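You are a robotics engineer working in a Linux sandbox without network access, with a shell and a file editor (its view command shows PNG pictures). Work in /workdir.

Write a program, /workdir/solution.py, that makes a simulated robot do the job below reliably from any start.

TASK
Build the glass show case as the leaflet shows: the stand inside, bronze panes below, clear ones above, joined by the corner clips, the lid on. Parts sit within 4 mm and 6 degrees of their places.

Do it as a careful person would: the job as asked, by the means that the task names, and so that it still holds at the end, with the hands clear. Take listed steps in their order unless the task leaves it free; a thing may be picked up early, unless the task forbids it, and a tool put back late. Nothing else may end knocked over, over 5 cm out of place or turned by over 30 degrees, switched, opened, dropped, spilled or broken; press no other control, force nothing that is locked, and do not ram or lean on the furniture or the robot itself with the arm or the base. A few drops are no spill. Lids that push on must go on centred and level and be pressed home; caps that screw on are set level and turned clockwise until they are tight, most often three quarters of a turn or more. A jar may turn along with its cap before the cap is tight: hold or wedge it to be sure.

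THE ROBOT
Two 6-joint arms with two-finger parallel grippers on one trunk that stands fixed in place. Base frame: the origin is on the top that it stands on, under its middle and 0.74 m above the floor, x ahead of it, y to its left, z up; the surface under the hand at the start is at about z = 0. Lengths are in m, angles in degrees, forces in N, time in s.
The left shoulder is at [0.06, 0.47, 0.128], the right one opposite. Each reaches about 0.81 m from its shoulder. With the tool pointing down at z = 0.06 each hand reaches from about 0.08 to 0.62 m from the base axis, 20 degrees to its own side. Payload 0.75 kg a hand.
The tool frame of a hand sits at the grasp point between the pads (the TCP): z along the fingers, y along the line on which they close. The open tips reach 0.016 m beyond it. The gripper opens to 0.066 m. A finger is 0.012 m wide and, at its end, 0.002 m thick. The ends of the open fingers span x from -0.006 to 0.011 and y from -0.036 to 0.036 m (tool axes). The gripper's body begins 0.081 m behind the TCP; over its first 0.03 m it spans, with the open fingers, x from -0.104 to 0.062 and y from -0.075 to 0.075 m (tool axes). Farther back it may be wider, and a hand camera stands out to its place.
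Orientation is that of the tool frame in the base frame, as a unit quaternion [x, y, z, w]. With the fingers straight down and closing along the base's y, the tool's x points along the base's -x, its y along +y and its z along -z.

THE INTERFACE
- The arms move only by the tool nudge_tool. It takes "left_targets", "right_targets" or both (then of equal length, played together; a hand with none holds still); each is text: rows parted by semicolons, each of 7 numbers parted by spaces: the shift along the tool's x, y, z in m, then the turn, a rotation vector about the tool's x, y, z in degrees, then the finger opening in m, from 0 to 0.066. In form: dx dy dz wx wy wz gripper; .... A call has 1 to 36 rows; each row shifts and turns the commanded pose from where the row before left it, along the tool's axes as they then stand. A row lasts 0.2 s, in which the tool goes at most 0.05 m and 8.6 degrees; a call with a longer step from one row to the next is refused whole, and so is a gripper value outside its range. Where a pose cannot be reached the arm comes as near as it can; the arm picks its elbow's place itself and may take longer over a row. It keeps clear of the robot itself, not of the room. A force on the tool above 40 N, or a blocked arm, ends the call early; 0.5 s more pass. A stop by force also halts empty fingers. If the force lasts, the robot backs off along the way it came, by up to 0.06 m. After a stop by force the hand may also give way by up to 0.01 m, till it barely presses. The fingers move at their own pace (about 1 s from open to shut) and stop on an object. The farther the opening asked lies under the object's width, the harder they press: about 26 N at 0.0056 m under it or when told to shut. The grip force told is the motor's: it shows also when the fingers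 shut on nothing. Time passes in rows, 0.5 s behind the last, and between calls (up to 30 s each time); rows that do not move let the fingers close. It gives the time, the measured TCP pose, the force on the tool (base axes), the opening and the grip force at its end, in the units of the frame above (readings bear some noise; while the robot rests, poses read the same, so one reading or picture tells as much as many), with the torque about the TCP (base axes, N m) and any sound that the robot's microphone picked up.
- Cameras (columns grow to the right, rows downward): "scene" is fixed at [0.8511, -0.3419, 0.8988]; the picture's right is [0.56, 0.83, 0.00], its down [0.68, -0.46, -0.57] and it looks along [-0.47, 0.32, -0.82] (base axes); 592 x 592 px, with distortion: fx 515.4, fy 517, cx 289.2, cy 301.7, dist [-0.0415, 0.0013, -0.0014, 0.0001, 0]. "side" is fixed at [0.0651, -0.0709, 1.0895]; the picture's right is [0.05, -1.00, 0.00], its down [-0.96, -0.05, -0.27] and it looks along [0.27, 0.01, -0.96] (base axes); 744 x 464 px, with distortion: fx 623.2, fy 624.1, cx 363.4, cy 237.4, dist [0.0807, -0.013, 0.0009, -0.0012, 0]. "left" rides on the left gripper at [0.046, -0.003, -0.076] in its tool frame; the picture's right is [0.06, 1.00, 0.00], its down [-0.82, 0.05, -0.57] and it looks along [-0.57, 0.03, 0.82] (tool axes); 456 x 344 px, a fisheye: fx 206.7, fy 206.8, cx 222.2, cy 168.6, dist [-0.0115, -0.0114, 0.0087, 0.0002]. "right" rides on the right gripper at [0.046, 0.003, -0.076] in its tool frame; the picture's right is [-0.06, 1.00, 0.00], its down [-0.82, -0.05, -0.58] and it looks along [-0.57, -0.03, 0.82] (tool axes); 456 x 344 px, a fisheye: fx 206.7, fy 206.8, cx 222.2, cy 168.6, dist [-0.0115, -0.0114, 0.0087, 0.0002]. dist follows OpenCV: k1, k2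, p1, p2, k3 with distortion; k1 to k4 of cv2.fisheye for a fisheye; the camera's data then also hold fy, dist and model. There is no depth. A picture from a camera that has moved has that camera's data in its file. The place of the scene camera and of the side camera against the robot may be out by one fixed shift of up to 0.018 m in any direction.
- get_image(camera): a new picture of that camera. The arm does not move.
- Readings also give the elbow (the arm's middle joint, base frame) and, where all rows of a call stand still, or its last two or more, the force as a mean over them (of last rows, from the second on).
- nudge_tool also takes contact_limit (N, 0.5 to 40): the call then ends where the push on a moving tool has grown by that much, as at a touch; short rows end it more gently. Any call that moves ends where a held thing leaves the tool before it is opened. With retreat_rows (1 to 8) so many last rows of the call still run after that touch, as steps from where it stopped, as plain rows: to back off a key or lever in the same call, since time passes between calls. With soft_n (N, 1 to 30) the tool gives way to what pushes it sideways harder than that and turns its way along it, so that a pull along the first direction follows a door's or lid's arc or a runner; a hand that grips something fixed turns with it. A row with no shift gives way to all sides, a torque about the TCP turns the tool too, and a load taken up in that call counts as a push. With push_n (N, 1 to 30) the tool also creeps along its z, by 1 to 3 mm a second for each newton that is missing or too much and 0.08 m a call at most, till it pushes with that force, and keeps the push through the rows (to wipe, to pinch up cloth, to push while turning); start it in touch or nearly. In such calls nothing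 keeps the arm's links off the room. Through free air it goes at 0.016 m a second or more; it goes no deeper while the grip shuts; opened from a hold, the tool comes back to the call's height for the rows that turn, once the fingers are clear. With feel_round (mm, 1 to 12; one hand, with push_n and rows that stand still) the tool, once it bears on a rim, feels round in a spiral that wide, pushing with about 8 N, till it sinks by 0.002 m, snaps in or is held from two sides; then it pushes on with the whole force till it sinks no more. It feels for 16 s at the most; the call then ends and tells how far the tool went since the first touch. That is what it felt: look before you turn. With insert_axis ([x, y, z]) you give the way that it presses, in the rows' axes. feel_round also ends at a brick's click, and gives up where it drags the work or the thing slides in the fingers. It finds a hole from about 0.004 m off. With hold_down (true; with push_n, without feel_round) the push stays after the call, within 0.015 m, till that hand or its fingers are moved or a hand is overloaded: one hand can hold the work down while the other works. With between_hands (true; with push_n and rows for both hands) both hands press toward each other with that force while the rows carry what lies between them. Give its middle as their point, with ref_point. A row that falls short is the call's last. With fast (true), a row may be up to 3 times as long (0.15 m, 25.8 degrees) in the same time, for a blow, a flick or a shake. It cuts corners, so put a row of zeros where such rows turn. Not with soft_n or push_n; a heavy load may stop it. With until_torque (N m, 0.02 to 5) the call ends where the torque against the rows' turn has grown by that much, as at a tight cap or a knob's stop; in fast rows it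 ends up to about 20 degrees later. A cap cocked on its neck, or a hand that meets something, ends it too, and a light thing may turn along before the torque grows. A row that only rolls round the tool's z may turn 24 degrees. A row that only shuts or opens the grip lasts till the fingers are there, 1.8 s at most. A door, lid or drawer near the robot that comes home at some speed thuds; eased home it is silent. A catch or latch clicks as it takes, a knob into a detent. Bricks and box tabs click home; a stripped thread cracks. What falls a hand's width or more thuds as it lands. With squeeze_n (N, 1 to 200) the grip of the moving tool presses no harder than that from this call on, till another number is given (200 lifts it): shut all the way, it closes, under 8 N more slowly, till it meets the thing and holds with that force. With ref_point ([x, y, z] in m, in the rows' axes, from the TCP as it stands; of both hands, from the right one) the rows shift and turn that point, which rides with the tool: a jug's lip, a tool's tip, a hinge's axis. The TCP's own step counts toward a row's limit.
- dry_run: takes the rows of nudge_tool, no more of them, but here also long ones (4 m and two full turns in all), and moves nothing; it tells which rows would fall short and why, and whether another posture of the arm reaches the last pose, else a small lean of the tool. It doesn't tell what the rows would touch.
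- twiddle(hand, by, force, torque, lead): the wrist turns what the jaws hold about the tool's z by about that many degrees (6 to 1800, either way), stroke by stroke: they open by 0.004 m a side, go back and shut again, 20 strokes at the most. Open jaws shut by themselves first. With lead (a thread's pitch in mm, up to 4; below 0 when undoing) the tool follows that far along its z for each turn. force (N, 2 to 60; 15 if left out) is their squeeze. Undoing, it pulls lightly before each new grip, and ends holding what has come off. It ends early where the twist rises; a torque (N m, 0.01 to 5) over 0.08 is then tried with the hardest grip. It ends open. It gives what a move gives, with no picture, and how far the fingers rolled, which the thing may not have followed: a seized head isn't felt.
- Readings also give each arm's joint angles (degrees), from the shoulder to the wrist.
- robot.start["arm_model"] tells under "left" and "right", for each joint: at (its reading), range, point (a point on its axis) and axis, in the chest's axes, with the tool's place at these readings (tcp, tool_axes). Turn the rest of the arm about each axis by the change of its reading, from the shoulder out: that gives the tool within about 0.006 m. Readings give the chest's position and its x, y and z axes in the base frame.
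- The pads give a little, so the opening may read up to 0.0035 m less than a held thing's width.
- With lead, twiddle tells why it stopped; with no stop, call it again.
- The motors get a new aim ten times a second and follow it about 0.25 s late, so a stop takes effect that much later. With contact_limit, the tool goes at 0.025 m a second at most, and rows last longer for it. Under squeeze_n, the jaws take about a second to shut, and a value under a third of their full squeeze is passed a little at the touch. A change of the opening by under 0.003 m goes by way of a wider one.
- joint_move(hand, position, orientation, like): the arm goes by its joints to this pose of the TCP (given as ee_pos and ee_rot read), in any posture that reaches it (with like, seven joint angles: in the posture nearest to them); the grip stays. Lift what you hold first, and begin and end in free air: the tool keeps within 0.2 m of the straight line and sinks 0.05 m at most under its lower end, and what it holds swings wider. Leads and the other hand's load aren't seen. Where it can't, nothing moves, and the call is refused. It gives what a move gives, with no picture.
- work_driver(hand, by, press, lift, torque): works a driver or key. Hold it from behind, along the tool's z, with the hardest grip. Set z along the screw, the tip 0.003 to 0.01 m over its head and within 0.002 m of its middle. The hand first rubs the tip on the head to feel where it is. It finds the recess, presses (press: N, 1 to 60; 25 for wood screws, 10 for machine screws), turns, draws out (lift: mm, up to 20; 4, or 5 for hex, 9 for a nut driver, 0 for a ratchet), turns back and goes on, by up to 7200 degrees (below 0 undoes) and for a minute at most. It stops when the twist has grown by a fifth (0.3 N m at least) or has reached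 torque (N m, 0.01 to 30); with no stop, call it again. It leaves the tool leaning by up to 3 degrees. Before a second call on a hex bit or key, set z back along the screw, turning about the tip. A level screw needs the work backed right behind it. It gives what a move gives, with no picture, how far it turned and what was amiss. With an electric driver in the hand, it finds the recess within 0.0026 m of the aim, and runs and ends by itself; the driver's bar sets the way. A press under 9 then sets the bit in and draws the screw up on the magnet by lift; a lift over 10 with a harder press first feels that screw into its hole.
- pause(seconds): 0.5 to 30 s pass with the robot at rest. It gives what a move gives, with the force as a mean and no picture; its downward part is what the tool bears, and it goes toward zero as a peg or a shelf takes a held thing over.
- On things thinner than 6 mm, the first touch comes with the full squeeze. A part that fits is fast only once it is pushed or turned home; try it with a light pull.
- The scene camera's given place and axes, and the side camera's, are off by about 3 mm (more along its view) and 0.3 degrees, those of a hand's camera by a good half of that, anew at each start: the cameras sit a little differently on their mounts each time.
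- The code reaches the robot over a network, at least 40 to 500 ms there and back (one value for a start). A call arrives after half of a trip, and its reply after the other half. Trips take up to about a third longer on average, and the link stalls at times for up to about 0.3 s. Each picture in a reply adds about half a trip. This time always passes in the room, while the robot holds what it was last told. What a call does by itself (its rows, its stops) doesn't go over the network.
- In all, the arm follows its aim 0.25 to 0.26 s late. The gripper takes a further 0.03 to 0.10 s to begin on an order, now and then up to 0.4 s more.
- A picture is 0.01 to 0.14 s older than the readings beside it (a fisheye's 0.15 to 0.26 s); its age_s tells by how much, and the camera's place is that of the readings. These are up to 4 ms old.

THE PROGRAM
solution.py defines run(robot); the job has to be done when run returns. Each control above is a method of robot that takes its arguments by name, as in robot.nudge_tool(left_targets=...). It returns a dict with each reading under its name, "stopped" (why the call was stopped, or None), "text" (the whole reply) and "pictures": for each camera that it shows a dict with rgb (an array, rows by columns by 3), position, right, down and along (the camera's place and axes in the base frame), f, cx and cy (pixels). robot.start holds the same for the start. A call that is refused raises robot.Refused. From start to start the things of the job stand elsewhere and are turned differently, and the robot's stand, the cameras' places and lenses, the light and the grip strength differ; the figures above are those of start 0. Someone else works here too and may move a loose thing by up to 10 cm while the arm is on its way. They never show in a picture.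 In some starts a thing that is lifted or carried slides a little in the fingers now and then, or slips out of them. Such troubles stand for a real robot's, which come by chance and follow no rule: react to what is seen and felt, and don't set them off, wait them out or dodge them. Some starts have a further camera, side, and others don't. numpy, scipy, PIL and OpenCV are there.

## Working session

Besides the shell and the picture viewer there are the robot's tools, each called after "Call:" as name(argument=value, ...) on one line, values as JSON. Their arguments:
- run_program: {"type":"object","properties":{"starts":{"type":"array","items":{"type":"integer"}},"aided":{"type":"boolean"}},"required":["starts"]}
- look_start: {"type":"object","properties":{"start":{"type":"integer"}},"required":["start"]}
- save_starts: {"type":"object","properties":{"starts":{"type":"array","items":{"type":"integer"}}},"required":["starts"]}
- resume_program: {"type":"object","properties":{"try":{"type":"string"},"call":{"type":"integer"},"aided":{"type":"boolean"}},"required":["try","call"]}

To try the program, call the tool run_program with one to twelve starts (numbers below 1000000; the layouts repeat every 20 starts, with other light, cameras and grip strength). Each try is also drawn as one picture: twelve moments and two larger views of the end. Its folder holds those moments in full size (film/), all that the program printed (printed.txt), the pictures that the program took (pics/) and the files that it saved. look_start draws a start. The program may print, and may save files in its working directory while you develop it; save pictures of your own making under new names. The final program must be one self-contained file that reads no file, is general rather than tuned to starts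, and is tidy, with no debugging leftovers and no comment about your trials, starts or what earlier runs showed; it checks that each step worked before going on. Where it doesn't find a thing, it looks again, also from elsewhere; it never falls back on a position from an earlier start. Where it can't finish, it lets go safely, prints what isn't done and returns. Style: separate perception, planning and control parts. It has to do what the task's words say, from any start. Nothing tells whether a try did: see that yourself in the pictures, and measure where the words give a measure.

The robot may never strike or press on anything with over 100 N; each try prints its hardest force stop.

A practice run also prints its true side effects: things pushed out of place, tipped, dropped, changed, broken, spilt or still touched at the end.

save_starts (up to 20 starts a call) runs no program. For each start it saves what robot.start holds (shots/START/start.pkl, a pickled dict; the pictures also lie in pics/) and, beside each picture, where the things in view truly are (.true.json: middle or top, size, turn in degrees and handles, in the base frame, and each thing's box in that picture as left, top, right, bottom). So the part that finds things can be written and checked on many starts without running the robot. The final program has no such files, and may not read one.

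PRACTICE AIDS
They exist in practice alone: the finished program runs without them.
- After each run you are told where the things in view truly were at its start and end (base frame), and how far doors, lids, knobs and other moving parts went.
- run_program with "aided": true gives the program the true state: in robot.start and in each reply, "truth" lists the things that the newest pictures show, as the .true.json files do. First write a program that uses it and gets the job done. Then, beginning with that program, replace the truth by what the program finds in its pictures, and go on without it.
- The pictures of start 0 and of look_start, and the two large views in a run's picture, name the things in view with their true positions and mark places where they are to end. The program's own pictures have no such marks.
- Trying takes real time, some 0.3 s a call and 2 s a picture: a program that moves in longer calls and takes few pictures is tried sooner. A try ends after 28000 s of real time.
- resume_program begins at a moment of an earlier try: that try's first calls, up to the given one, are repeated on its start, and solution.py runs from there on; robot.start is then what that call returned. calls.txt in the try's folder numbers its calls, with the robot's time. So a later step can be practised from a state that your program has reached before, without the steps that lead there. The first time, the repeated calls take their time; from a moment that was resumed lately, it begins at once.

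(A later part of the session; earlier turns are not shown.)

```bash
cd /workdir; cat src/50_world.py src/30_tracker.py
```

```text
# ======================================================================================
# Perception: what is where
# ======================================================================================

class Trouble(Exception):
    """A step could not be done as planned."""


class Hopeless(Exception):
    """The job cannot be finished."""


class Part:
    """One piece of the case. It is racked, lies about, is held, or is built in and then has a place."""

    def __init__(self, shape, pose, racked=False):
        self.shape, self.pose, self.racked = shape, pose, racked
        self.place = self.holder = None
        self.failures, self.recognised = [], True
        self.tired = self.shifted = self.found_again = False

    def body(self):
        return self.shape.body.at(self.pose)

    def solid(self):
        return self.shape.solid.at(self.pose)

    def level(self):
        return self.body().points[:, 2].min()

    def top(self):
        return self.body().points[:, 2].max()

    def height_over(self, seat):
        return (apply(inverse(seat) @ self.pose, self.shape.keys) - self.shape.keys)[:, 2].max()

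    def sideways_of(self, place):
        """How far its middle and its top are beside where they belong."""
        points = self.shape.body.points
        points = np.array([points.mean(0), points[points[:, 2] > points[:, 2].max() - MM].mean(0)])
        return np.linalg.norm((apply(self.pose, points) - apply(place, points))[:, :2], axis=1).max()

    def lying_spread(self, shifted):
        """The spread of its pose when it may have slid by some millimetres; on the board's edge it may also tilt."""
        points = self.body().points
        on_edge = np.ptp(ground_under(points + 4 * MM * NORMALS[:, None])) > 0
        sigmas = mm_deg(shifted, shifted, *((1, 2, 2) if on_edge else (0.5, 0.5, 0.5)), 5)
        return spread_about(self.pose, frame(None, points.mean(0)), sigmas)

    def rest(self):
        """The index of the rest that is nearest to how it lies."""
        ups = np.array([[(rest @ twin)[2, :3] for twin in self.shape.twins] for rest in self.shape.rests])
        return (ups @ self.pose[2, :3]).max(1).argmax()


class World:
    """The parts that are known, and the space in which missing ones may be."""

    ANYWHERE = box((-300, 400), (-700, 700), (0, 75))

    def __init__(self, base):
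        self.base = base
        self.parts = [Part(shape, pose, racked=True) for shape, pose in RACK_SLOTS]
        self.untouched, self.forgotten = set(self.parts), []
        self.unexplored = [self.ANYWHERE]

    def landmarks(self):
        return [(BENCH, np.eye(4))] + [(part.shape, part.pose) for part in self.parts if part in self.untouched]

    def obstacles(self, without=()):
        parts = [part.body() for part in self.parts if part not in without]
        return union([BENCH.body, TRUNK.at(self.base)] + parts + self.unexplored)

    def hiders(self, without=()):
        parts = [part.solid() for part in self.parts if part.shape.opaque and part not in without]
        return union([BENCH.hiders, TRUNK.at(self.base)] + parts)

    def known(self, without=()):
        """Everything that may be seen on the board and the table, apart from the robot's arms."""
        parts = [part.solid() for part in self.parts if part not in without]
        return union([BENCH.fittings, union([TRUNK, FEET]).at(self.base)] + parts)

    def spare(self, shape):
        return [part for part in self.parts if part.shape is shape and part.place is None]

    def lacks(self, shape):
        return sum(part.shape is shape for part in self.parts) < len(shape.places)

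    def lacking(self):
        return [shape for shape in BUILD_ORDER if self.lacks(shape)]

    def forget(self, part):
        """Gives up what is known of a part. Until it is found, it may be where it was, below that, or lie anywhere."""
        points = part.body().points
        self.parts.remove(part)
        self.forgotten.append(part)
        self.unexplored += [self.ANYWHERE, hull(np.r_[points, points * (1, 1, 0)] / MM)]

    def forgotten_at(self, shape, pose):
        return [part for part in self.forgotten if part.shape is shape and shape.apart(part.pose, pose) < 7 * MM]

    def add(self, part):
        for earlier in self.forgotten_at(part.shape, part.pose):
            part.failures, part.found_again = earlier.failures, True
        self.parts.append(part)

    def free_slots(self):
        taken = [part.pose[:3, 3] for part in self.parts if part.racked]
        return [pose for _, pose in RACK_SLOTS if all(np.abs(pose[:3, 3] - other).max() > 0.02 for other in taken)]

    def lying_near(self, part, distance):
        """The other loose parts within some distance of one, the nearest first."""
        gaps = {other: other.body().gaps(part.body()).min() for other in self.parts if other.shape.rests and other.place is None}
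        return [other for other in sorted(gaps, key=gaps.get) if other is not part and gaps[other] < distance]

    def next_shape(self):
        return next((shape for shape in BUILD_ORDER if self.open_places(shape)), None)

    def built(self):
        return [part for part in self.parts if part.place is not None]

    def open_places(self, shape):
        taken = [part.place[:3, 3] for part in self.built() if part.shape is shape]
        return [place for place in shape.places if all(np.abs(place[:3, 3] - other).max() > MM for other in taken)]

    def bearers(self, shape, place):
        """The built-in parts that a part goes into or onto at this place, each with the key that meets it."""
        return [(part, key) for key in apply(place, shape.keys) for part in self.built() if part.shape is not shape
                and shape.body.at(place).gaps(part.shape.body.at(part.place)).min() < 2 * MM
                and part.shape.body.at(part.place).hides(key, key[None] + MM * EZ, 3 * MM)[0]]

    def seat_for(self, shape, place):
        """The place, moved along with the parts that bear it as they now stand."""
        rows, misses = [np.diag(1 / mm_deg(5, 5, 5, 0.3, 0.3, 1.5))], [np.zeros(6)]
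        for part, key in self.bearers(shape, place):
            weights = part.shape.binds[:, None] * part.place[:3, :3].T / (0.5 * MM)
            rows.append(weights @ swing([key - place[:3, 3]])[0])
            misses.append(weights @ (apply(part.pose @ inverse(part.place), key) - key))
        return nudged(place, np.linalg.lstsq(np.concatenate(rows), np.concatenate(misses), rcond=None)[0])


def find_base(view):
    """The robot's base frame within the case frame, from where the tan board lies on the green table; or None."""
    cell, half = 0.004, 0.48
    x, y = np.meshgrid(np.arange(-0.45, 1.15, cell), np.arange(-0.85, 0.85, cell), indexing="ij")
    pixels = view.project(np.stack([x, y, np.full(x.shape, BOARD_TOP)], -1), view.read_pose)
    tan, green = (np.linalg.norm(tints(view.colours(pixels)) - tint, axis=-1) < 0.19 for tint in (TAN, GREEN))
    evidence = ((tan * 1.0 - green) * view.inside(pixels)).astype(np.float32)
    grid = np.stack(np.meshgrid(*[np.arange(-half, half, cell)] * 2, [0.0], indexing="ij"), -1)[:, :, 0]
    matches = []
    for yaw in np.arange(-44, 45, 2) * DEG:
        u, v, _ = np.moveaxis(grid @ rot(EZ, yaw), -1, 0)
        outside = np.maximum(np.abs(u - 0.03) - 0.165, np.abs(v) - 0.42)
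        felt = np.maximum(np.abs(u), np.abs(v)) < 0.055
        template = ((outside < 0) * 1.0 - (outside >= 0) * (outside < 0.04) - 2.0 * felt).astype(np.float32)
        _, score, _, (column, row) = cv2.minMaxLoc(cv2.matchTemplate(evidence, template, cv2.TM_CCORR))
        matches.append((score / np.abs(template).sum(), x[row, 0] + half, y[0, column] + half, yaw))
    _, case_x, case_y, yaw = max(matches)
    base = inverse(shift(case_x, case_y, 0) @ turn(EZ, yaw))
    spread = mm_deg(12, 12, 12, *((2, 2, 2) if view.fisheye else (0.4, 0.4, 1.2)))
    fit = Fit(lambda x: [Sighting(view, BENCH, motion(x * spread) @ base @ view.read_pose)], 6,
              lambda x: BENCH.hiders, (20, 6, 3), 3000)
    view.pose = motion(fit.x * spread) @ base @ view.read_pose
    step = fit.x * spread * (1, 1, 0, 0, 0, 1)
    return motion(step) @ base if fit.support()[0] > 0.3 else None


def locate_robot(robot):
    """The robot's base frame within the case frame, from the first picture in which the bench is recognised."""
    cameras = [camera for camera in ("scene", "side", *SIDES) if camera in robot.start["pictures"]]
    fresh = (robot.get_image(camera=camera)["pictures"][camera] for camera in cameras)
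    for picture in itertools.chain((robot.start["pictures"][camera] for camera in cameras), fresh):
        base = find_base(View(picture))
        if base is not None:
            return base
    raise Hopeless("no camera shows the board with the plinth")


class Sight:
    """Takes pictures, works out where each was taken from, and measures parts in them."""

    VIEW_NOISE = mm_deg(0.5, 0.5, 0.5, 0.1, 0.1, 0.1)
    SEAT_NOISE = mm_deg(0.2, 0.2, 0.2, 0.03, 0.03, 0.03)

    def __init__(self, robot, world, hands):
        self.robot, self.world, self.hands = robot, world, hands

    def look(self, hand):
        """A picture from a hand's camera. If the bench is recognised in it, that also calibrates the arm."""
        view = View(self.robot.get_image(camera=hand.side)["pictures"][hand.side], hand.lens.gains)
        if hand.part is None and hand.width > 0.02:
            self.find_seat(hand, view)
        model, view.hand = hand.model, hand
        view.pose, view.spread, gain = model.expect(lambda x: model.camera(hand.joints, x), self.VIEW_NOISE)
        others = [other.outline() for other in self.hands if other is not hand]
        view.blockers = union([hand.in_own_sight(hand.width)] + [body.at(inverse(view.pose)) for body in others])
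        landmarks, hiders = self.world.landmarks(), self.world.hiders()
        doubt = view.doubt(view.spread, 0.2)
        fit = Fit(lambda x: [Sighting(view, shape, view.pose @ motion(view.spread @ x), pose) for shape, pose in landmarks], 6,
                  lambda x: hiders, (int(min(2 * doubt, 50)), 9, 3) if doubt > 6 else (7, 3), 20000 if doubt > 6 else 600)
        support, count = fit.support()
        view.located = support > (0.45 if doubt > 6 else 0.35) and count > (100 if doubt > 6 else 15)
        if view.located:
            view.pose = view.pose @ motion(view.spread @ fit.x)
            view.spread = view.spread @ np.linalg.cholesky(fit.covariance)
            model.learn(gain, fit)
            hand.carry()
        return view

    def find_seat(self, hand, view):
        model, shape = hand.model, Fingers(hand.width)
        seat, spread, gain = model.expect(model.seat, self.SEAT_NOISE)
        fit = Fit(lambda x: [Sighting(view, shape, seat @ motion(spread @ x))], 6, lambda x: None,
                  (14, 4) if np.abs(spread).max() > 1.2 * MM else (4,), 600)
        if fit.support()[0] > 0.6:
            model.learn(gain, fit)

    def measure(self, views, guesses, reach=9):
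        """Fits parts to pictures. guesses: for each part a pose, and its spread along the part's own axes.

        Gives for each part its pose, the share of its edges that were found and their number, also for the last view alone.
        """
        parts = list(guesses)
        still = self.world.hiders(parts)
        riders = {view.hand.part: index for index, view in enumerate(views) if view.hand is not None}

        def poses(x):
            steps = x[len(views):].reshape(-1, 6)
            cameras = [view.pose @ motion(view.spread @ step) for view, step in zip(views, steps)]
            found = [pose @ motion(spread @ step) for (pose, spread), step in zip(guesses.values(), steps[len(views):])]
            return cameras, [cameras[riders[part]] @ inverse(views[riders[part]].pose) @ pose if part in riders else pose
                             for part, pose in zip(parts, found)]

        def layout(x):
            cameras, found = poses(x)
            return [Sighting(view, part.shape, camera, pose, part.shape.swell * blur)
                    for part, pose in zip(parts, found) for view, camera, blur in zip(views, cameras, x)]

        def hiders(x):
            return union([still] + [part.shape.solid.at(pose) for part, pose in zip(parts, poses(x)[1]) if part.shape.opaque])

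        fit = Fit(layout, 7 * len(views) + 6 * len(parts), hiders, (reach, 5, 3) if reach > 9 else (reach, 3), 300 * reach)
        probes = np.arange(len(parts) * len(views)).reshape(len(parts), -1)
        return {part: Finding(pose, *fit.support(own), fit.support(own[-1:])) for part, pose, own in zip(parts, poses(fit.x)[1], probes)}


Finding = collections.namedtuple("Finding", "pose support count in_last_view")


def spread_about(pose, pivot, sigmas):
    """The spread of a part's pose, in its own axes, from independent shifts and turns along a pivot's axes."""
    relative = inverse(pose) @ pivot
    rotation = relative[:3, :3]
    return np.block([[rotation, np.cross(relative[:3, 3], rotation.T).T], [np.zeros((3, 3)), rotation]]) * sigmas


# ======================================================================================
# Perception: pictures, and fitting edge models to them
# ======================================================================================

WHITE, GREY, TAN, GREEN, BROWN, BRASS, AMBER, AQUA = np.array(
    [(0.08, 0.06), (0.17, 0.07), (0.44, 0.18), (0.01, 0.45), (0.45, -0.05), (1.1, 0.75), (0.9, 0.12), (-0.2, 0.8)])
TINT_AXES = np.array([(1, -1.25), (0, 2.5), (-1, -1.25)], np.float32)


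def tints(colours):
    """How warm and how green colours are, whatever the light and shade."""
    return np.log(colours + 10) @ TINT_AXES


def white_balance(picture):
    """The gains on red, green and blue that give a camera's tan board and green table their usual tints."""
    colours = cv2.blur(np.asarray(picture["rgb"])[..., :3].astype(np.float32), (3, 3))[::2, ::2].reshape(-1, 3)
    found, edges = tints(colours[colours.max(1) < 240]), np.arange(-0.255, 0.26, 0.01)
    tan, green = (cv2.GaussianBlur(np.histogram2d(*(found - tint).T, [edges, edges])[0], (0, 0), 2.5) for tint in (TAN, GREEN))
    casts = corners(edges[:-1] + 0.005, edges[:-1] + 0.005)
    scores = np.log(tan + 0.2).ravel() + np.log(green + 0.2).ravel() - ((casts / (0.2, 0.1)) ** 2).sum(1) / 2
    return np.exp(-casts[scores.argmax()] @ np.linalg.pinv(TINT_AXES)).astype(np.float32)


def cue(tint=WHITE, leaving=0.0, brighter=0.0, anyhow=0.0):
    """What marks an edge on the way outward: the colour leaves a tint, gets brighter, or changes anyhow."""
    return np.r_[tint, leaving, brighter, anyhow]


ANY, BRIGHTER = cue(anyhow=1), cue(brighter=1)


class View:
    """One picture, with its lens, the camera's pose in the case frame and what blocks its sight."""

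    def __init__(self, picture, gains=None):
        self.gains = white_balance(picture) if gains is None else gains
        self.rgb = (np.asarray(picture["rgb"])[..., :3] + np.float32(10)) * self.gains - 10
        self.smooth = cv2.GaussianBlur(self.rgb, (0, 0), 0.6)
        self.size = np.array(self.rgb.shape[1::-1])
        self.focal = np.array([picture["f"], picture.get("fy", picture["f"])], float)
        self.centre = np.array([picture["cx"], picture["cy"]], float)
        self.dist = np.r_[np.asarray(picture.get("dist", []), float), np.zeros(5)]
        self.fisheye = picture.get("model") == "fisheye"
        left, _, right = np.linalg.svd(np.array([picture["right"], picture["down"], picture["along"]], float).T)
        self.read_pose = frame(left @ right, picture["position"])
        self.pose, self.spread, self.located = self.read_pose, None, False
        self.hand = self.blockers = None

    def project(self, points, pose=None):
        pose = self.pose if pose is None else pose
        local = (points - pose[:3, 3]) @ pose[:3, :3]
        k = self.dist
        if self.fisheye:
            radius = np.hypot(local[..., 0], local[..., 1]) + 1e-12
            angle = np.arctan2(radius, local[..., 2])
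            a2 = np.minimum(angle ** 2, 1.5)
            bent = angle * (1 + a2 * (k[0] + a2 * (k[1] + a2 * (k[2] + a2 * k[3]))))
            flat = local[..., :2] * (bent / radius)[..., None]
        else:
            x, y = np.moveaxis(local[..., :2] / np.maximum(local[..., 2:], 1e-3), -1, 0)
            r2 = np.minimum(x * x + y * y, 1.5)
            gain = 1 + r2 * (k[0] + r2 * (k[1] + r2 * k[4]))
            flat = np.stack([x * gain + 2 * k[2] * x * y + k[3] * (r2 + 2 * x * x),
                             y * gain + 2 * k[3] * x * y + k[2] * (r2 + 2 * y * y)], -1)
        return flat * self.focal + self.centre

    def rays(self, pixels):
        """Unit lines of sight through pixels, in the case frame."""
        flat = (np.asarray(pixels, float) - self.centre) / self.focal
        bent = np.linalg.norm(flat, axis=-1) + 1e-12
        k, true = self.dist, bent
        for _ in range(5):
            a2 = np.minimum(true ** 2, 1.5)
            higher = k[2] + a2 * k[3] if self.fisheye else k[4]
            true = bent / (1 + a2 * (k[0] + a2 * (k[1] + a2 * higher)))
        angle = true if self.fisheye else np.arctan(true)
        local = np.concatenate([flat * (np.sin(angle) / bent)[..., None], np.cos(angle)[..., None]], -1)
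        return local @ self.pose[:3, :3].T

    def inside(self, pixels, margin=4):
        good = ((pixels >= margin) & (pixels <= self.size - 1 - margin)).all(-1)
        if self.fisheye:
            good &= np.linalg.norm(pixels - self.centre, axis=-1) < 0.49 * self.size[0] - margin
        return good

    def sees(self, points, hiders=None, pose=None):
        """Which points are in the picture and hidden neither by the robot nor by the hiders."""
        pose = self.pose if pose is None else pose
        good = self.inside(self.project(points, pose))
        if self.blockers is not None:
            good[good] = ~self.blockers.hides(np.zeros(3), apply(inverse(pose), points[good]), 1.2 * MM)
        if hiders is not None:
            good[good] = ~hiders.hides(pose[:3, 3], points[good], -0.35 * MM)
        return good

    def doubt(self, spread, distance):
        """By how many pixels things at that distance may be off, for a spread of the camera's pose."""
        return self.focal[0] * np.sqrt((spread[:3] ** 2).sum() / distance ** 2 + (spread[3:] ** 2).sum())

    def eye(self, camera, pose, spacing=3.5):
        return Eye(apply(inverse(pose), camera[:3, 3]), spacing / self.focal[0])

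    def information(self, camera, shape, pose, hiders):
        """How well a picture from that camera pose would fix a shape's pose, along the shape's own axes."""
        eye = self.eye(camera, pose, 7)
        marks = shape.marks(eye)
        marks = marks[self.sees(apply(pose, marks.points), hiders, camera)]
        sight = marks.points - eye.point
        across = unit(np.cross(marks.tangents, sight)) * self.focal[0] / np.linalg.norm(sight, axis=1, keepdims=True)
        rows = np.einsum("ni,nij->nj", across, swing(marks.points))
        return 0.4 * (rows.T * marks.weights) @ rows

    def colours(self, pixels, image=None):
        image = self.smooth if image is None else image
        flat = np.asarray(pixels, np.float32).reshape(-1, 2)
        count = len(flat)
        grid = np.zeros((count // 1000 + 1, 1000, 2), np.float32)
        grid.reshape(-1, 2)[:count] = flat
        values = cv2.remap(image, grid, None, cv2.INTER_LINEAR, borderMode=cv2.BORDER_REPLICATE)
        return values.reshape(-1, *image.shape[2:])[:count].reshape(*np.shape(pixels)[:-1], *image.shape[2:])


class Marks:
    """Points on a shape's edges, each with the change of colour expected on crossing it outward."""

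    def __init__(self, points, tangents, outward, contrast, weights):
        count = len(points)
        self.points, self.tangents, self.outward = (np.broadcast_to(v, (count, 3)) for v in (points, tangents, outward))
        self.contrast, self.weights = np.broadcast_to(contrast, (count, len(ANY))), np.broadcast_to(weights, count)

    def fields(self):
        return self.points, self.tangents, self.outward, self.contrast, self.weights

    def __getitem__(self, chosen):
        return Marks(*(field[chosen] for field in self.fields()))

    def __add__(self, other):
        return Marks(*map(np.concatenate, zip(self.fields(), other.fields())))


class Eye:
    """A camera's place in a shape's frame; it lays marks on edges, evenly spread as it sees them."""

    def __init__(self, point, spacing):
        self.point, self.spacing = point, spacing

    def lines(self, ends, outward=EZ, contrast=ANY, weights=1.0):
        ends = np.reshape(ends, (-1, 2, 3))
        sight = ends - self.point
        swept = np.arccos(np.clip(unit(sight).prod(1).sum(1), -1, 1))
        counts = np.rint(swept / self.spacing).astype(int)
        line = np.repeat(np.arange(len(ends)), counts)
        angle = (np.arange(len(line)) - (np.cumsum(counts) - counts)[line] + 0.5) / counts[line] * swept[line]
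        shares = np.linalg.norm(sight, axis=2)[line, ::-1] * np.sin(np.c_[swept[line] - angle, angle])
        marks = Marks(ends[:, 0], unit(ends[:, 1] - ends[:, 0]), outward, contrast, weights)[line]
        marks.points = np.einsum("ne,nei->ni", shares, ends[line]) / shares.sum(1, keepdims=True)
        return marks

    def circle(self, radius, height, contrast=ANY, weight=1.0):
        count = 2 * np.pi * radius / np.linalg.norm(self.point - height * EZ) / self.spacing
        points = ring(radius, height, int(np.clip(count, 8, 80)))
        outward = unit(points * (1, 1, 0))
        return Marks(points, np.cross(EZ, outward), outward, contrast, weight)

    def outline(self, marks, body, creases=0.0):
        """Those of the marks that have the body on one side only; with a weight for creases, also those seen on its surface."""
        sight = marks.points - self.point
        across = unit(np.cross(marks.tangents, sight))
        one, other = (body.hides(self.point, self.point + 3 * (sight + side * 0.45 * MM * across)) for side in (1, -1))
        marks.outward = across * np.where(one, -1, 1)[:, None]
        if not creases:
            return marks[one != other]
        inner = marks[one & other & ~body.hides(self.point, marks.points, -0.35 * MM)]
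        return marks[one != other] + Marks(inner.points, inner.tangents, inner.outward, ANY, creases)


class Probe:
    """The edges found in a picture across one shape's marks."""

    PEAKS = 4

    def __init__(self, view, shape, camera, pose, swell, hiders, reach):
        self.view = view
        marks = shape.marks(view.eye(camera, pose))
        marks = marks[view.sees(apply(pose, marks.points), hiders, camera)]
        self.points, self.weights = marks.points, marks.weights
        self.pixels, along, out = (view.project(apply(pose, marks.points + 0.1 * MM * step), camera)
                                   for step in (0, marks.tangents, marks.outward))
        along = unit(along - self.pixels)
        normals = along[:, ::-1] * (1, -1)
        self.normals = normals * np.where(((out - self.pixels) * normals).sum(1) < 0, -1, 1)[:, None]
        self.pixels = self.pixels + swell * self.normals
        self.offsets, self.strengths = self.find_edges(along, marks.contrast, reach)

    def find_edges(self, along, contrast, reach):
        steps = np.arange(-reach - 2, reach + 3)
        line = self.pixels[:, None] + steps[:, None] * self.normals[:, None]
        profile = sum(self.view.colours(line + side * along[:, None]) for side in (-1.3, 0, 1.3)) / 3
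        strangeness = np.linalg.norm(tints(profile) - contrast[:, None, :2], axis=-1)
        slope = (profile[:, 2:] - profile[:, :-2]) / 2
        light = np.exp(np.log((profile[:, 2:] + profile[:, :-2]) / 2 + 10).mean(-1))
        by_tint = (strangeness[:, 2:] - strangeness[:, :-2]) / 2 * light ** 2 / maximum_filter1d(light, 7)
        changes = np.stack([by_tint, slope.mean(-1), np.sqrt((slope ** 2).mean(-1))], -1)
        response = (changes * contrast[:, None, 2:]).sum(-1) * self.view.inside(line[:, 1:-1], 2)
        before, middle, after = response[:, :-2], response[:, 1:-1], response[:, 2:]
        level = np.where((middle > before) & (middle >= after) & (middle > 0), middle / (light[:, 1:-1] + 20), 0)
        places = steps[2:-2] + (before - after) / np.minimum(before - 2 * middle + after, -1e-6) / 2
        best = np.argsort(-level, axis=1)[:, :self.PEAKS + reach // 8]
        level = np.take_along_axis(level, best, 1)
        return np.clip(np.take_along_axis(places, best, 1), -99, 99), level ** 2 / (level ** 2 + 0.045 ** 2)

    def travel(self, camera, pose, swell):
        """How far the marks move across their edges when camera and shape take these poses."""
        return ((self.view.project(apply(pose, self.points), camera) - self.pixels) * self.normals).sum(1) + swell


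Sighting = collections.namedtuple("Sighting", "view shape camera pose swell", defaults=(np.eye(4), 0))


class Fit:
    """Finds the parameters x (a priori standard normal) for which shapes lie on the edges in pictures.

    layout(x) lists sightings: a shape in a view, the poses of camera and shape, and by how many pixels blur swells
    the shape. hiders(x) is the body that may hide marks.
    """

    CLUTTER = 0.15
    TRUST = 0.3

    def __init__(self, layout, size, hiders, reaches=(8, 3), tries=1500):
        self.x = np.zeros(size)
        for index, reach in enumerate(reaches):
            body = hiders(self.x)
            self.probes = [Probe(*sighting, body, reach) for sighting in layout(self.x)]
            self.offsets, self.strengths, self.weights = (
                np.concatenate([getattr(probe, name) for probe in self.probes])
                for name in ("offsets", "strengths", "weights"))
            self.slopes = np.stack([
                np.concatenate([probe.travel(*sighting[2:]) for probe, sighting in zip(self.probes, layout(self.x + step))]) / 0.01
                for step in 0.01 * np.eye(size)], 1)
            widths = [w for w in (8.0, 4.0, 2.5) if w < reach / 3] + [1.5, 1.1, 0.8, 0.7, 0.7]
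            seeds = self.seeds(tries, reach, widths[0]) if index == 0 and tries else np.zeros((1, size))
            step = self.climb(seeds, widths)
            self.misses = self.offsets - (self.slopes @ step)[:, None]
            self.x = self.x + step
        self.covariance = np.linalg.inv(self.information + np.eye(size))

    def seeds(self, tries, reach, width):
        """The most promising of many steps drawn from the prior."""
        grid = np.arange(-reach - 4, reach + 5)
        table = (self.strengths[..., None] * np.exp(-0.5 * ((self.offsets[..., None] - grid) / width) ** 2)).sum(1)
        table = (self.weights[:, None] * np.log(self.CLUTTER + np.minimum(table, 1))).astype(np.float32)
        random = np.random.default_rng(0)
        steps = random.normal(size=(tries, len(self.x))) * random.uniform(0.3, 1.4, (tries, 1))
        steps[0] = 0
        some = slice(None, None, len(table) // 400 + 1)
        cells = np.clip(np.rint(steps @ self.slopes[some].T).astype(int) - grid[0], 0, len(grid) - 1)
        scores = table[some][np.arange(cells.shape[1]), cells].sum(1)
        return steps[np.r_[0, np.argsort(-scores)[:11]]]

    def climb(self, steps, widths):
        """Improves each step while narrowing what counts as a hit; gives the best one."""
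        for width in np.repeat(widths, 2):
            misses = self.offsets - (steps @ self.slopes.T)[..., None]
            hits = self.strengths * np.exp(-0.5 * (misses / width) ** 2)
            total = hits.sum(-1)
            scores = self.TRUST * np.log(self.CLUTTER + np.minimum(total, 1)) @ self.weights
            scores -= 0.5 * ((self.x + steps) ** 2).sum(1)
            share = self.TRUST * self.weights / (self.CLUTTER + total) / width ** 2
            information = (self.slopes.T * (share * total)[:, None]) @ self.slopes
            pull = (share * (hits * misses).sum(-1)) @ self.slopes - self.x - steps
            steps = steps + np.linalg.solve(information + np.eye(len(self.x)), pull[..., None])[..., 0]
        best = scores.argmax()
        self.information, self.score = information[best], scores[best]
        return steps[best]

    def support(self, chosen=None):
        """The share of the chosen probes' marks that lie on an edge, and the number of these marks."""
        ends = np.cumsum([len(probe.points) for probe in self.probes])
        owner = np.searchsorted(ends, np.arange(ends[-1]), side="right")
        taken = self.weights * (1 if chosen is None else np.isin(owner, chosen))
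        hit = (self.strengths * np.exp(-0.5 * (self.misses / 0.9) ** 2)).max(1, initial=0)
        return (taken @ hit) / (taken.sum() + 1e-9), taken.sum()
```

```bash
cd /workdir; cat src/60_planning.py src/65_choices.py; cat dev/hooks.py dev/logger.py dev/mk.sh
```

```text
# ======================================================================================
# Planning: postures and routes
# ======================================================================================

JOINT_TRAVEL = np.array([0.45, 0.45, 0.35, 0.2, 0.25, 0.12])
EASY_LOW, EASY_HIGH = np.radians([-150, -95, 27, -160, 16, -166]), np.radians([150, 65, 165, 160, 119, 166])


def posture(hand, tool):
    """The joints for a tool pose, if they keep clear of the arm's limits and singularities; else None."""
    joints = hand.model.solve(tool)
    return joints if joints is not None and (joints > EASY_LOW).all() and (joints < EASY_HIGH).all() else None


def travel(one, other):
    return np.linalg.norm((one - other) * JOINT_TRAVEL, axis=-1)


class Room:
    """The free space for one hand, at one finger opening and with one load, among fixed obstacles."""

    MARGIN = 16 * MM
    ALLOWANCE = np.array([0, 4, 0, 4, 4, 4, 4, 4, 6, 6, 6]) * MM

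    def __init__(self, hand, obstacles, width, load=None):
        self.hand, self.obstacles, self.width, self.load = hand, obstacles, width, load

    def gaps(self, joints):
        """The distances of the arm's and the load's pieces from the obstacles and from the arm itself."""
        links = self.hand.model.links(joints)
        limbs = union([TURRET.at(links[0])] + [limb.at(links[index]) for index, limb in LIMBS])
        gaps = [outline(links, self.width).gaps(self.obstacles) - self.ALLOWANCE[:, None], FRONT.at(links[6]).gaps(limbs) + 12 * MM]
        if self.load is not None:
            gaps.append(self.load.at(links[6]).gaps(union([self.obstacles, limbs])))
        return np.concatenate([gap.ravel() for gap in gaps])

    def clearance(self, joints):
        return self.gaps(joints).min()

    def route(self, start, goal):
        """Joint waypoints from start to goal, by way of a lazily checked road map; None if there is no way."""
        ends = np.minimum(self.gaps(start), self.gaps(goal))
        needed = np.minimum(self.MARGIN, ends - 0.25 * np.abs(ends) - 0.5 * MM)
        downs = np.array([self.hand.arm.tool(joints)[2, :3] for joints in (start, goal)])
        sway = np.arccos(np.clip(downs[0] @ downs[1], -1, 1)) + 50 * DEG

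        def free(joints):
            down = self.hand.arm.tool(joints)[2, :3]
            steady = self.load is None or np.arccos(np.clip(downs @ down, -1, 1)).sum() < sway
            return steady and (self.gaps(joints) > needed).all()

        @functools.lru_cache(maxsize=None)
        def passable(one, other):
            count = int(travel(nodes[one], nodes[other]) / 0.012) + 2
            shares = sorted(range(1, count), key=lambda k: -(k & -k))
            return all(free(nodes[one] + (nodes[other] - nodes[one]) * share / count) for share in shares)

        nodes, tools = [start, goal], [self.hand.model.tool(start + share * (goal - start)) for share in (0, 1, 0.5, 0.25, 0.75)]
        straight = [nudged(tools[0], share * offset(*tools[:2])) for share in (0.2, 0.4, 0.6, 0.8)]
        for batch in ((), self.waypoints(tools), self.waypoints(straight), self.strays(start, goal)):
            nodes += [joints for joints in batch if joints is not None and free(joints)]
            path = shortest_path(travel(np.array(nodes)[:, None], np.array(nodes)) + 0.05, passable)
            if path is not None:
                return [nodes[index] for index in path[1:]]
        return None

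    def drawn_back(self, tool, rise, pull):
        """A tool pose, but higher and nearer to the shoulder."""
        inward = unit((apply(self.hand.model.base(), self.hand.arm.shoulder) - tool[:3, 3]) * (1, 1, 0))
        return shift(*(rise * EZ + pull * inward)) @ tool

    def waypoints(self, tools):
        for tool, rise, pull in itertools.product(tools, (0, 0.04, 0.09, 0.15, 0.23), (0, 0.06, 0.14, 0.24)):
            if rise + pull > 0:
                yield posture(self.hand, self.drawn_back(tool, rise, pull))

    def strays(self, start, goal):
        random = np.random.default_rng(0)
        for _ in range(260):
            shares = np.clip(random.uniform(-0.4, 1.4) + random.normal(0, (0, 0, 0, 0.2, 0.2, 0.5)), 0, 1)
            size = random.uniform(0.1, 1)
            tool = self.drawn_back(self.hand.model.tool(start + shares * (goal - start)), *size * random.uniform((0, -0.05), (0.3, 0.25)))
            yield posture(self.hand, nudged(tool, size * random.normal(0, mm_deg(60, 60, 10, 12, 12, 20))))


def shortest_path(lengths, passable):
    """The nodes from node 0 to node 1; edges are only checked once they lie on the shortest way."""
    while True:
        before = dijkstra(lengths, indices=1, return_predecessors=True)[1]
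        if before[0] < 0:
            return None
        path = [0]
        while path[-1] != 1:
            path.append(before[path[-1]])
        blocked = next((edge for edge in zip(path, path[1:]) if not passable(*sorted(edge))), None)
        if blocked is None:
            return path
        lengths[blocked] = lengths[blocked[::-1]] = 0


def tool_looking(eye, target, roll):
    """The tool pose whose camera lies at eye and sees the target just beyond the fingertips."""
    along = unit(target - eye)
    side = unit(np.cross(along, EZ + 0.01 * EX))
    rotation = np.c_[np.cross(side, along), side, along] @ rot(EZ, roll) @ rot(EY, 17 * DEG)
    return frame(rotation, eye) @ shift(-0.0465, 0, 0.0764)


def vantages(hand, room, target, distances, elevations, turns=16):
    """Free postures from which the hand's camera looks at the target, each with the effort of going there."""
    for distance, elevation, k in itertools.product(distances, elevations, range(turns)):
        eye = target + distance * rot(EZ, 2 * np.pi * k / turns) @ rot(EY, -elevation * DEG) @ EX
        postures = (posture(hand, tool_looking(eye, target, roll * DEG)) for roll in (0, 90, 180, 270))
        efforts = [(travel(joints, hand.joints) + 0.12 * awkwardness(joints), joints) for joints in postures if joints is not None]
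        yield from itertools.islice((way for way in cheapest_first(efforts) if room.clearance(way[1]) > room.MARGIN), 1)


def cheapest_first(ways):
    return sorted(ways, key=lambda way: way[0])


def awkwardness(joints):
    """How near a posture is to a stretched elbow and to the wrist's limits, where the arm is least exact."""
    elbow, twist, pitch, roll = np.degrees(joints[2:])
    excess = [(60 - elbow) / 20, (pitch - 103) / 15, (35 - pitch) / 15, (abs(roll) - 145) / 20, (abs(twist) - 120) / 30]
    return (np.maximum(excess, 0) ** 2).sum()


def sameness(target, camera, others):
    """By what angle a camera looks at the target too much like the most similar of some other cameras."""
    sights = unit([target - pose[:3, 3] for pose in [camera, *others]])
    return np.maximum(0, 40 * DEG - np.arccos(np.clip(sights[1:] @ sights[0], -1, 1))).max(initial=0)


def watching(hand, room, hiders, points, doubts, unlike):
    """Postures from which the hand's camera best tells where some points lie, the best first.

    doubts: for each part that bears on the points its shape, its pose and the information that there is on the pose.
    """
    def cost(effort, joints):
        camera, variance = hand.model.camera(joints), 0
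        for shape, pose, known in doubts:
            near = points[np.argsort(np.linalg.norm(points - shape.body.at(pose).points.mean(0), axis=1))]
            levers = swing(apply(inverse(pose), near if shape is doubts[0][0] else near[:1]))
            covariance = np.linalg.inv(known + hand.lens.information(camera, shape, pose, hiders))
            variance += np.einsum("nij,jk,nik,i->n", levers, covariance, levers, (1, 1, 0.3)).mean()
        return np.log(variance) + 0.4 * effort + 2 * sameness(points.mean(0), camera, unlike)

    ways = vantages(hand, room, points.mean(0), (0.16, 0.2, 0.25, 0.31), (12, 25, 38, 52, 68))
    return [joints for _, joints in cheapest_first((cost(effort, joints), joints) for effort, joints in ways)]


Transfer = collections.namedtuple("Transfer", "cost hand grip goal final passing", defaults=(None,) * 5)
Passing = collections.namedtuple("Passing", "giver grip pose")
NO_WAY = Transfer(np.inf)
LIFT, STAND_OFF = 34 * MM, 42 * MM


def headroom(part_top, tool, width):
    """How far the hand must rise for its fingertips to clear a height."""
    return part_top + 14 * MM - apply(tool, fingers(round(width / MM)).points)[:, 2].min()


def opening_for(shape, grip):
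    return min(WIDE_OPEN, grip.width + shape.play)


class Planner:
    """Chooses the hand, the grip and the goal for moving one part."""

    def __init__(self, world, hands, part):
        self.world, self.hands, self.part, self.shape = world, hands, part, part.shape
        self.obstacles = world.obstacles([part])
        self.known, self.barred = {}, []

    def strain(self, hand, grip, pose, carried):
        """The cost of reaching down to a part in this pose, and of holding it this much higher; inf if it cannot be."""
        tool, opening = pose @ grip.tool, opening_for(self.shape, grip)
        key = (hand.side, grip.width, carried, (tool.round(4) + 0).tobytes())
            self.known[key] = np.inf
            low = posture(hand, tool) if tool[2, 2] < -0.3 and abs(tool[2, 1]) < 0.2 else None
            if low is not None:
                rise = max(carried, headroom(apply(pose, self.shape.body.points)[:, 2].max(), tool, opening))
                high = posture(hand, raised(tool, rise))
                room = Room(hand, self.obstacles, opening)
                clearance = -1 if high is None else min(room.clearance(low), room.clearance(high))
                if clearance > 2 * MM:
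                    lean = np.arccos(min(1, -tool[2, 2]))
                    self.known[key] = awkwardness(low) + (4 * MM / clearance) ** 2 + 0.7 * lean ** 2 + 0.2 * awkwardness(high)

    def carried(self, final):
        """How high over its goal the part arrives."""
        return self.shape.depth + 29 * MM if final else LIFT

    def holds(self, pose=None):
        """The ways in which the part can be taken where it is, or in another pose; each a cost, a hand and a grip."""
        if pose is None and self.part.holder is not None:
            return [(0, self.part.holder, self.part.holder.present_grip())]
        pose = self.part.pose if pose is None else pose
        ways = [(self.strain(hand, grip, pose, LIFT) + self.reluctance(hand, grip, pose), hand, grip)
                for hand in self.hands for grip in self.shape.grips]
        return cheapest_first(way for way in ways if way[0] < np.inf)

    def reluctance(self, hand, grip, pose):
        """The cost of reaching across the case, of a poor grip, and of grips like those that led nowhere."""
        across = pose[1, 3] * hand.arm.shoulder[1] < 0
        alike = [np.inf if grip is way.grip else 0.4 for way in self.barred + self.part.failures if way.hand is hand]
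        return 1.2 * across + self.shape.drawback(grip) + sum(alike)

    def has_route(self, transfer):
        hand, grip = transfer.hand, transfer.grip
        start = raised(self.part.pose, LIFT) if transfer.passing is None else transfer.passing.pose
        start = hand.joints if hand is self.part.holder else posture(hand, start @ grip.tool)
        goal = posture(hand, raised(transfer.goal @ grip.tool, self.carried(transfer.final)))
        return Room(hand, self.obstacles, grip.width, self.shape.body.at(inverse(grip.tool))).route(start, goal) is not None

    def best(self, holds, poses, final):
        """The best way from one of the holds to one of the poses, however the part is turned in it."""
        best, goals = NO_WAY, [pose @ twin for pose in poses for twin in self.shape.twins]
        if self.part.holder is not None:
            tried = [way.goal for way in self.barred + [way for way in self.part.failures if not way.final]]
            goals = [goal for goal in goals if not any(np.allclose(goal, other) for other in tried)]
        for cost, hand, grip in holds:
            if 0.6 * cost < best.cost:
                for goal in goals:
                    total = 0.6 * cost + self.strain(hand, grip, goal, self.carried(final))
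                    if total < best.cost:
                        best = Transfer(total, hand, grip, goal, final)
        return best

    def direct(self, place, pose=None):
        return self.best([hold for hold in self.holds(pose) if not self.shape.makeshift(hold[2])], [place], True)

    def free_spots(self):
        """Where the part could be set down, the best first."""
        radius = max(np.linalg.norm(self.shape.body.at(rest).points[:, :2], axis=1).max() for rest in self.shape.rests)
        others = union([self.world.known([self.part]), BENCH.walls])
        shoulders = np.array([apply(hand.model.base(), hand.arm.shoulder)[:2] for hand in self.hands])
        spots = []
        for x, y in corners(np.arange(-0.2, 0.33, 0.02), np.arange(-0.54, 0.55, 0.02)):
            reach = np.linalg.norm(shoulders - (x, y), axis=1).min()
            if 0.2 < reach < 0.48:
                column = cylinder(radius / MM + 8, 0, 60, 8).at(shift(x, y, 0))
                heights, room = ground_under(column.points), column.gaps(others).min()
                if np.ptp(heights) == 0 and room > 8 * MM:
                    way = np.linalg.norm(self.part.pose[:2, 3] - (x, y))
                    spots.append((abs(reach - 0.32) + 0.2 * way - 2 * min(room, 0.06) - heights[0], x, y, heights[0]))
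        chosen = []
        for _, *spot in sorted(spots):
            if all(np.linalg.norm(np.subtract(spot, other)) > 0.07 for other in chosen):
                chosen.append(spot)
        return chosen[:4]

    def resting_poses(self, spot):
        """Poses in which the part could be left at a spot, each with the index of its rest."""
        return [(index, shift(*spot) @ turn(EZ, yaw * DEG) @ rest)
                for index, (rest, turns) in enumerate(zip(self.shape.rests, self.shape.turns)) for yaw in range(0, turns, 20)]

    def regrip(self, place):
        """A way to set the part down so that it can then be built in, or at least lies more nearly right."""
        holds, best = self.holds(), NO_WAY
        now = len(self.shape.rests) - 1 if self.part.holder else self.part.rest()
        for spot in self.free_spots():
            for index, pose in self.resting_poses(spot):
                first = self.best(holds[:40], [pose], False) if index <= min(now, 1) else NO_WAY
                if first.cost < best.cost:
                    after = min(self.direct(place, pose).cost, 8 + 4 * index if index < now else np.inf)
                    best = min(best, first._replace(cost=first.cost + after), key=lambda way: way.cost)
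            if best.cost < 5:
                break
        return best

    def put_away(self):
        """A way to be rid of the part: into a free slot of a rack, or onto a free spot, if need be as it lies or hangs."""
        options, holder = [self.world.free_slots()], self.part.holder
        if self.shape.rests:
            spots, hanging = self.free_spots(), resting(self.shape.body, turn(EY, np.pi) @ holder.hold if holder else self.part.pose)
            options = [[pose for spot in spots for index, pose in self.resting_poses(spot) if index < 2]]
            options += [[shift(*spot) @ turn(EZ, yaw * DEG) @ raised(hanging, drop) for spot in spots for yaw in range(0, 360, 45)]
                        for drop in (0, 5 * MM, 12 * MM)]
        for poses in options:
            for _ in range(6):
                way = self.best(self.holds(), poses, False)
                if way.hand is None:
                    break
                if self.has_route(way):
                    return way
                self.barred.append(way)
        return NO_WAY

    def relay(self, place):
        """A way for one hand to bring the part and pass it in mid-air to the other, which builds it in."""
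        def hand_at(grip):
            return union([fingers(round(opening_for(self.shape, grip) / MM)), PALM]).at(grip.tool)

        onward = [self.best([(self.reluctance(hand, grip, np.eye(4)), hand, grip)], [place], True)
                  for hand in self.hands for grip in self.shape.grips]
        pairs = [(way.cost + 0.6 * cost, way, giver, grip) for way in onward if way.cost < np.inf
                 for cost, giver, grip in self.holds()
                 if giver is not way.hand and hand_at(grip).gaps(hand_at(way.grip)).min() > 9 * MM]
        for cost, way, giver, grip in cheapest_first(pairs)[:6]:
            pose = self.meeting([(giver, grip), (way.hand, way.grip)])
            if pose is not None:
                return way._replace(cost=cost + 2, passing=Passing(giver, grip, pose))
        return NO_WAY

    def meeting(self, grips):
        """A pose in mid-air in which both hands can hold the part, and can draw back from it; or None."""
        ways = []
        for x, y, z, yaw in corners((-0.15, -0.05, 0.05, 0.15), (-0.1, 0, 0.1), (0.1, 0.18, 0.26), range(0, 360, 15)):
            pose = shift(x, y, z) @ turn(EZ, yaw * DEG)
            postures = [[posture(hand, pose @ grip.tool @ shift(0, 0, -back)) for back in (0, STAND_OFF)] for hand, grip in grips]
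            if all(joints is not None for pair in postures for joints in pair):
                ways.append((sum(awkwardness(joints) for pair in postures for joints in pair) + z + (abs(x) < 0.1), pose, postures))
        for _, pose, postures in cheapest_first(ways):
            arms = [outline(hand.model.links(pair[0]), 0.02) for (hand, _), pair in zip(grips, postures)]
            clear = [Room(hand, self.obstacles, 0.03).clearance(joints) for (hand, _), pair in zip(grips, postures) for joints in pair]
            if min(*clear, self.shape.body.at(pose).gaps(self.obstacles).min()) > 25 * MM and arms[0].gaps(arms[1]).min() > 8 * MM:
                return pose
        return None


def choose(world, hands, parts):
    """Which of some parts of one shape to move next, and how."""
    shape = parts[0].shape
    planners, places = [Planner(world, hands, part) for part in parts], world.open_places(shape)
    for _ in range(10):
        ways = [[planner.direct(place) for place in places] for planner in planners]
        costs = np.minimum([[way.cost for way in row] for row in ways], 20)
        pairs = list(zip(*linear_sum_assignment(costs)))
        row, column = min(pairs, key=lambda pair: (costs[pair] > 10, pair[1] if isinstance(shape, Pane) else costs[pair]))
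        way, planner = ways[row][column], planners[row]
        if way.cost > 6 or len(planner.barred) > 1:
            detour = planner.regrip(places[column]) if shape.rests else planner.relay(places[column])
            way = min(way._replace(cost=way.cost + 5 * len(planner.barred)), detour, key=lambda each: each.cost)
        if way.hand is None or planner.has_route(way):
            return planner.part, way
        planner.barred.append(way)
    return planner.part, NO_WAY


def make_room(world, hands, part):
    """For a loose part that cannot be moved as it should: which near part, or else itself, to shift to a free spot, and how."""
    for each in world.lying_near(part, 0.04) + [part]:
        way = NO_WAY if each.shifted else Planner(world, hands, each).put_away()
        if way.hand is not None:
            each.shifted = True
            return each, way
    return part, NO_WAY


import pickle, io, time, traceback, sys, base64, zlib
np.set_printoptions(precision=2, suppress=True, linewidth=200)
U6 = mm_deg(1, 1, 1, 1, 1, 1)
class _P(pickle.Pickler):
    def persistent_id(s, o):
        if isinstance(o, type) and globals().get(o.__name__) is o: return ('g', o.__name__)
        if isinstance(o, Shape): return ('g', [k for k in ('STAND', 'BRONZE', 'CLIP', 'CLEAR', 'LID') if globals()[k] is o][0])
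        if o is globals().get('ROBOT', 0): return ('g', 'ROBOT')
        if isinstance(o, np.ndarray) and o.ndim == 3 and o.size > 100000: return ('none',)
class _U(pickle.Unpickler):
    def persistent_load(s, p): return globals()[p[1]] if p[0] == 'g' else None
def freeze(o):
    f = io.BytesIO(); _P(f, 4).dump(o); return zlib.compress(f.getvalue(), 1)
def thaw(b): return _U(io.BytesIO(zlib.decompress(b))).load()
def wrap(cls, name, before=None, after=None):
    old = getattr(cls, name)
    def new(s, *a, **k):
        if before: before(s, *a)
        r = old(s, *a, **k)
        if after: after(s, r, *a)
        return r
    setattr(cls, name, new)
def _pack(r):
    r = dict(r)
    if r.get('pictures'):
        r['pictures'] = {c: dict(p, rgb=cv2.imencode('.png', np.asarray(p['rgb']))[1]) for c, p in r['pictures'].items()}
    return r
class Logged:
    def __init__(s, robot):
        s._r = robot; s.start = robot.start; s.Refused = robot.Refused; s.log = [('start', {}, _pack(robot.start), 0)]; s.truth = robot.start.get('truth') or []
        s.snaps = []; s.lines = []; s.t0 = time.time()
    def __getattr__(s, name):
        def call(**kw):
            t = time.time(); r = getattr(s._r, name)(**kw); s.log.append((name, kw, _pack(r), time.time() - t))
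            if r.get('truth'): s.truth = r['truth']
            return r
        return call
    def save(s):
        pickle.dump(s.log, open('log.pkl', 'wb')); pickle.dump(s.snaps, open('snaps.pkl', 'wb')); open('trace.txt', 'w').write('\n'.join(s.lines) + '\n')
def say(*a, loud=False):
    line = '%d ' % (len(ROBOT.log) - 1) + ' '.join(str(x) for x in a); ROBOT.lines.append(line)
    if loud: print(line)
def snap(tag, *o): ROBOT.snaps.append((tag, len(ROBOT.log) - 1, freeze(o)))
def r1(v): return ' '.join('%.1f' % x for x in np.ravel(v))
def _looked(s, v, hand):
    v.index = len(ROBOT.log) - 1
    if not v.located: say('  unlocated', hand.side)
def _measured(s, r, views, guesses, *a):
    for p, f in r.items():
        ref = guesses[p][0]
        say('   meas', p.shape.name, 'sup %.2f n %d' % (f.support, f.count), 'd', r1(motion_of(inverse(ref) @ f.pose) / U6))
def _surveyed(s, seat, hand, place):
    p = hand.part
    say('  survey keys', ' | '.join(r1(k) for k in (apply(inverse(seat) @ p.pose, p.shape.keys) - p.shape.keys) / MM), 'rot', r1(motion_of(inverse(seat) @ p.pose)[3:] / DEG), 'seat', r1(offset(place, seat) / U6), 'w %.1f' % (hand.width / MM))
def _fetch(s, part, hand, grip):
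    tool = part.pose @ grip.tool
    say('FETCH', part.shape.name, hand.side, 'from', r1(part.pose[:3, 3] / MM), 'rest', part.rest() if part.shape.rests else '-', 'lean %.0f' % np.degrees(np.arccos(-tool[2, 2].clip(-1, 1))), 't %.0f' % (time.time() - ROBOT.t0))
def _deliver(s, part, t):
    say('DELIVER', t.hand.side, 'to', r1(t.goal[:3, 3] / MM), 'final' if t.final else 'regrip', 'cost %.1f' % t.cost, 'lean %.0f' % np.degrees(np.arccos(-(t.goal @ t.grip.tool)[2, 2].clip(-1, 1))))
def _held(s, r, hand, *a):
    say('   hold', r1(motion_of(shift(*-PAD) @ hand.hold @ hand.grip.tool @ shift(*PAD)) / U6))
wrap(Builder, 'deliver', _deliver)
wrap(Builder, 'measure_held', None, _held)
wrap(Search, 'judge', None, lambda s, r, *a: say('   judged', s.shape.name, '%.2f' % r[0], r1(r[1][:3, 3] / MM)))
wrap(Builder, 'check', None, lambda s, r, p: say('CHECKED', p.shape.name, r1(offset(p.place, p.pose) / U6)))
wrap(Builder, 'explore', None, lambda s, r: say('EXPLORED', ' | '.join(p.shape.name + ' ' + r1(p.pose[:3, 3] / MM) for p in s.world.parts[8:])))
wrap(Sight, 'look', lambda s, *a: snap('look', s, *a), _looked)
wrap(Sight, 'measure', lambda s, *a: snap('measure', s, *a), _measured)
wrap(Builder, 'survey', None, _surveyed)
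wrap(Builder, 'fetch', _fetch)
for _n in ('advance', 'insert', 'let_go', 'pass_over', 'true_up', 'recover', 'search', 'finish'): wrap(Builder, _n, (lambda n: lambda s, *a: (snap(n, s, *a), say(n) if n != 'advance' else 0))(_n))
def _lined(s, r, tool, pts, tol):
    g = s.nearest(tool, pts); st = np.where(np.arange(6) == 1, g, s.joints)
    say('   lined', ' | '.join(r1(m) for m in s.misses(tool, pts, st)[:2] / MM), 'rot', r1(offset(s.model.tool(st), tool)[3:] / DEG))
wrap(Hand, 'line_up', None, _lined)
wrap(Hand, 'play', None, lambda s, r, path, free: say('   moved', s.side[0], len(path), 'off', r1(offset(s.model.tool(path[-1]), s.tool()) / U6), '' if free else 'contact'))
wrap(Hand, 'stroke', None, lambda s, r, h, p: say('   stroked, above aim by %.1f' % ((apply(s.tool(), p)[2] - h) / MM), 'at', r1(apply(s.tool(), p) / MM)))
wrap(Builder, 'enter', lambda s, *a: snap('enter', s, *a), lambda s, r, *a: say('  ENTERED' if r else '  FAILED'))
wrap(Builder, 'watch', None, lambda s, r, h, pose, *a: say('  watcher at', r1((s.other(h).model.camera(s.other(h).joints)[:3, 3] - pose[:3, 3]) / MM)))
_ti = Trouble.__init__
def _tinit(s, *a):
    _ti(s, *a)
    if 'ROBOT' in globals(): say('TROUBLE', *a)
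Trouble.__init__ = _tinit
_run = run
def run(robot):
    global ROBOT
    ROBOT = r = Logged(robot); t = time.time()
    try: _run(r)
    except Exception: traceback.print_exc(file=sys.stdout, limit=-4)
    finally:
        r.save(); print('calls', len(r.log) - 1, 'real %.0f in calls %.0f' % (time.time() - t, sum(l[3] for l in r.log)))
#!/bin/bash
# usage: mk.sh extra1.py extra2.py ...
cd /workdir; cat src/*.py dev/hooks.py "$@" dev/logger.py > solution.py; python3 -c "
import ast;ast.parse(open('solution.py').read())"
```

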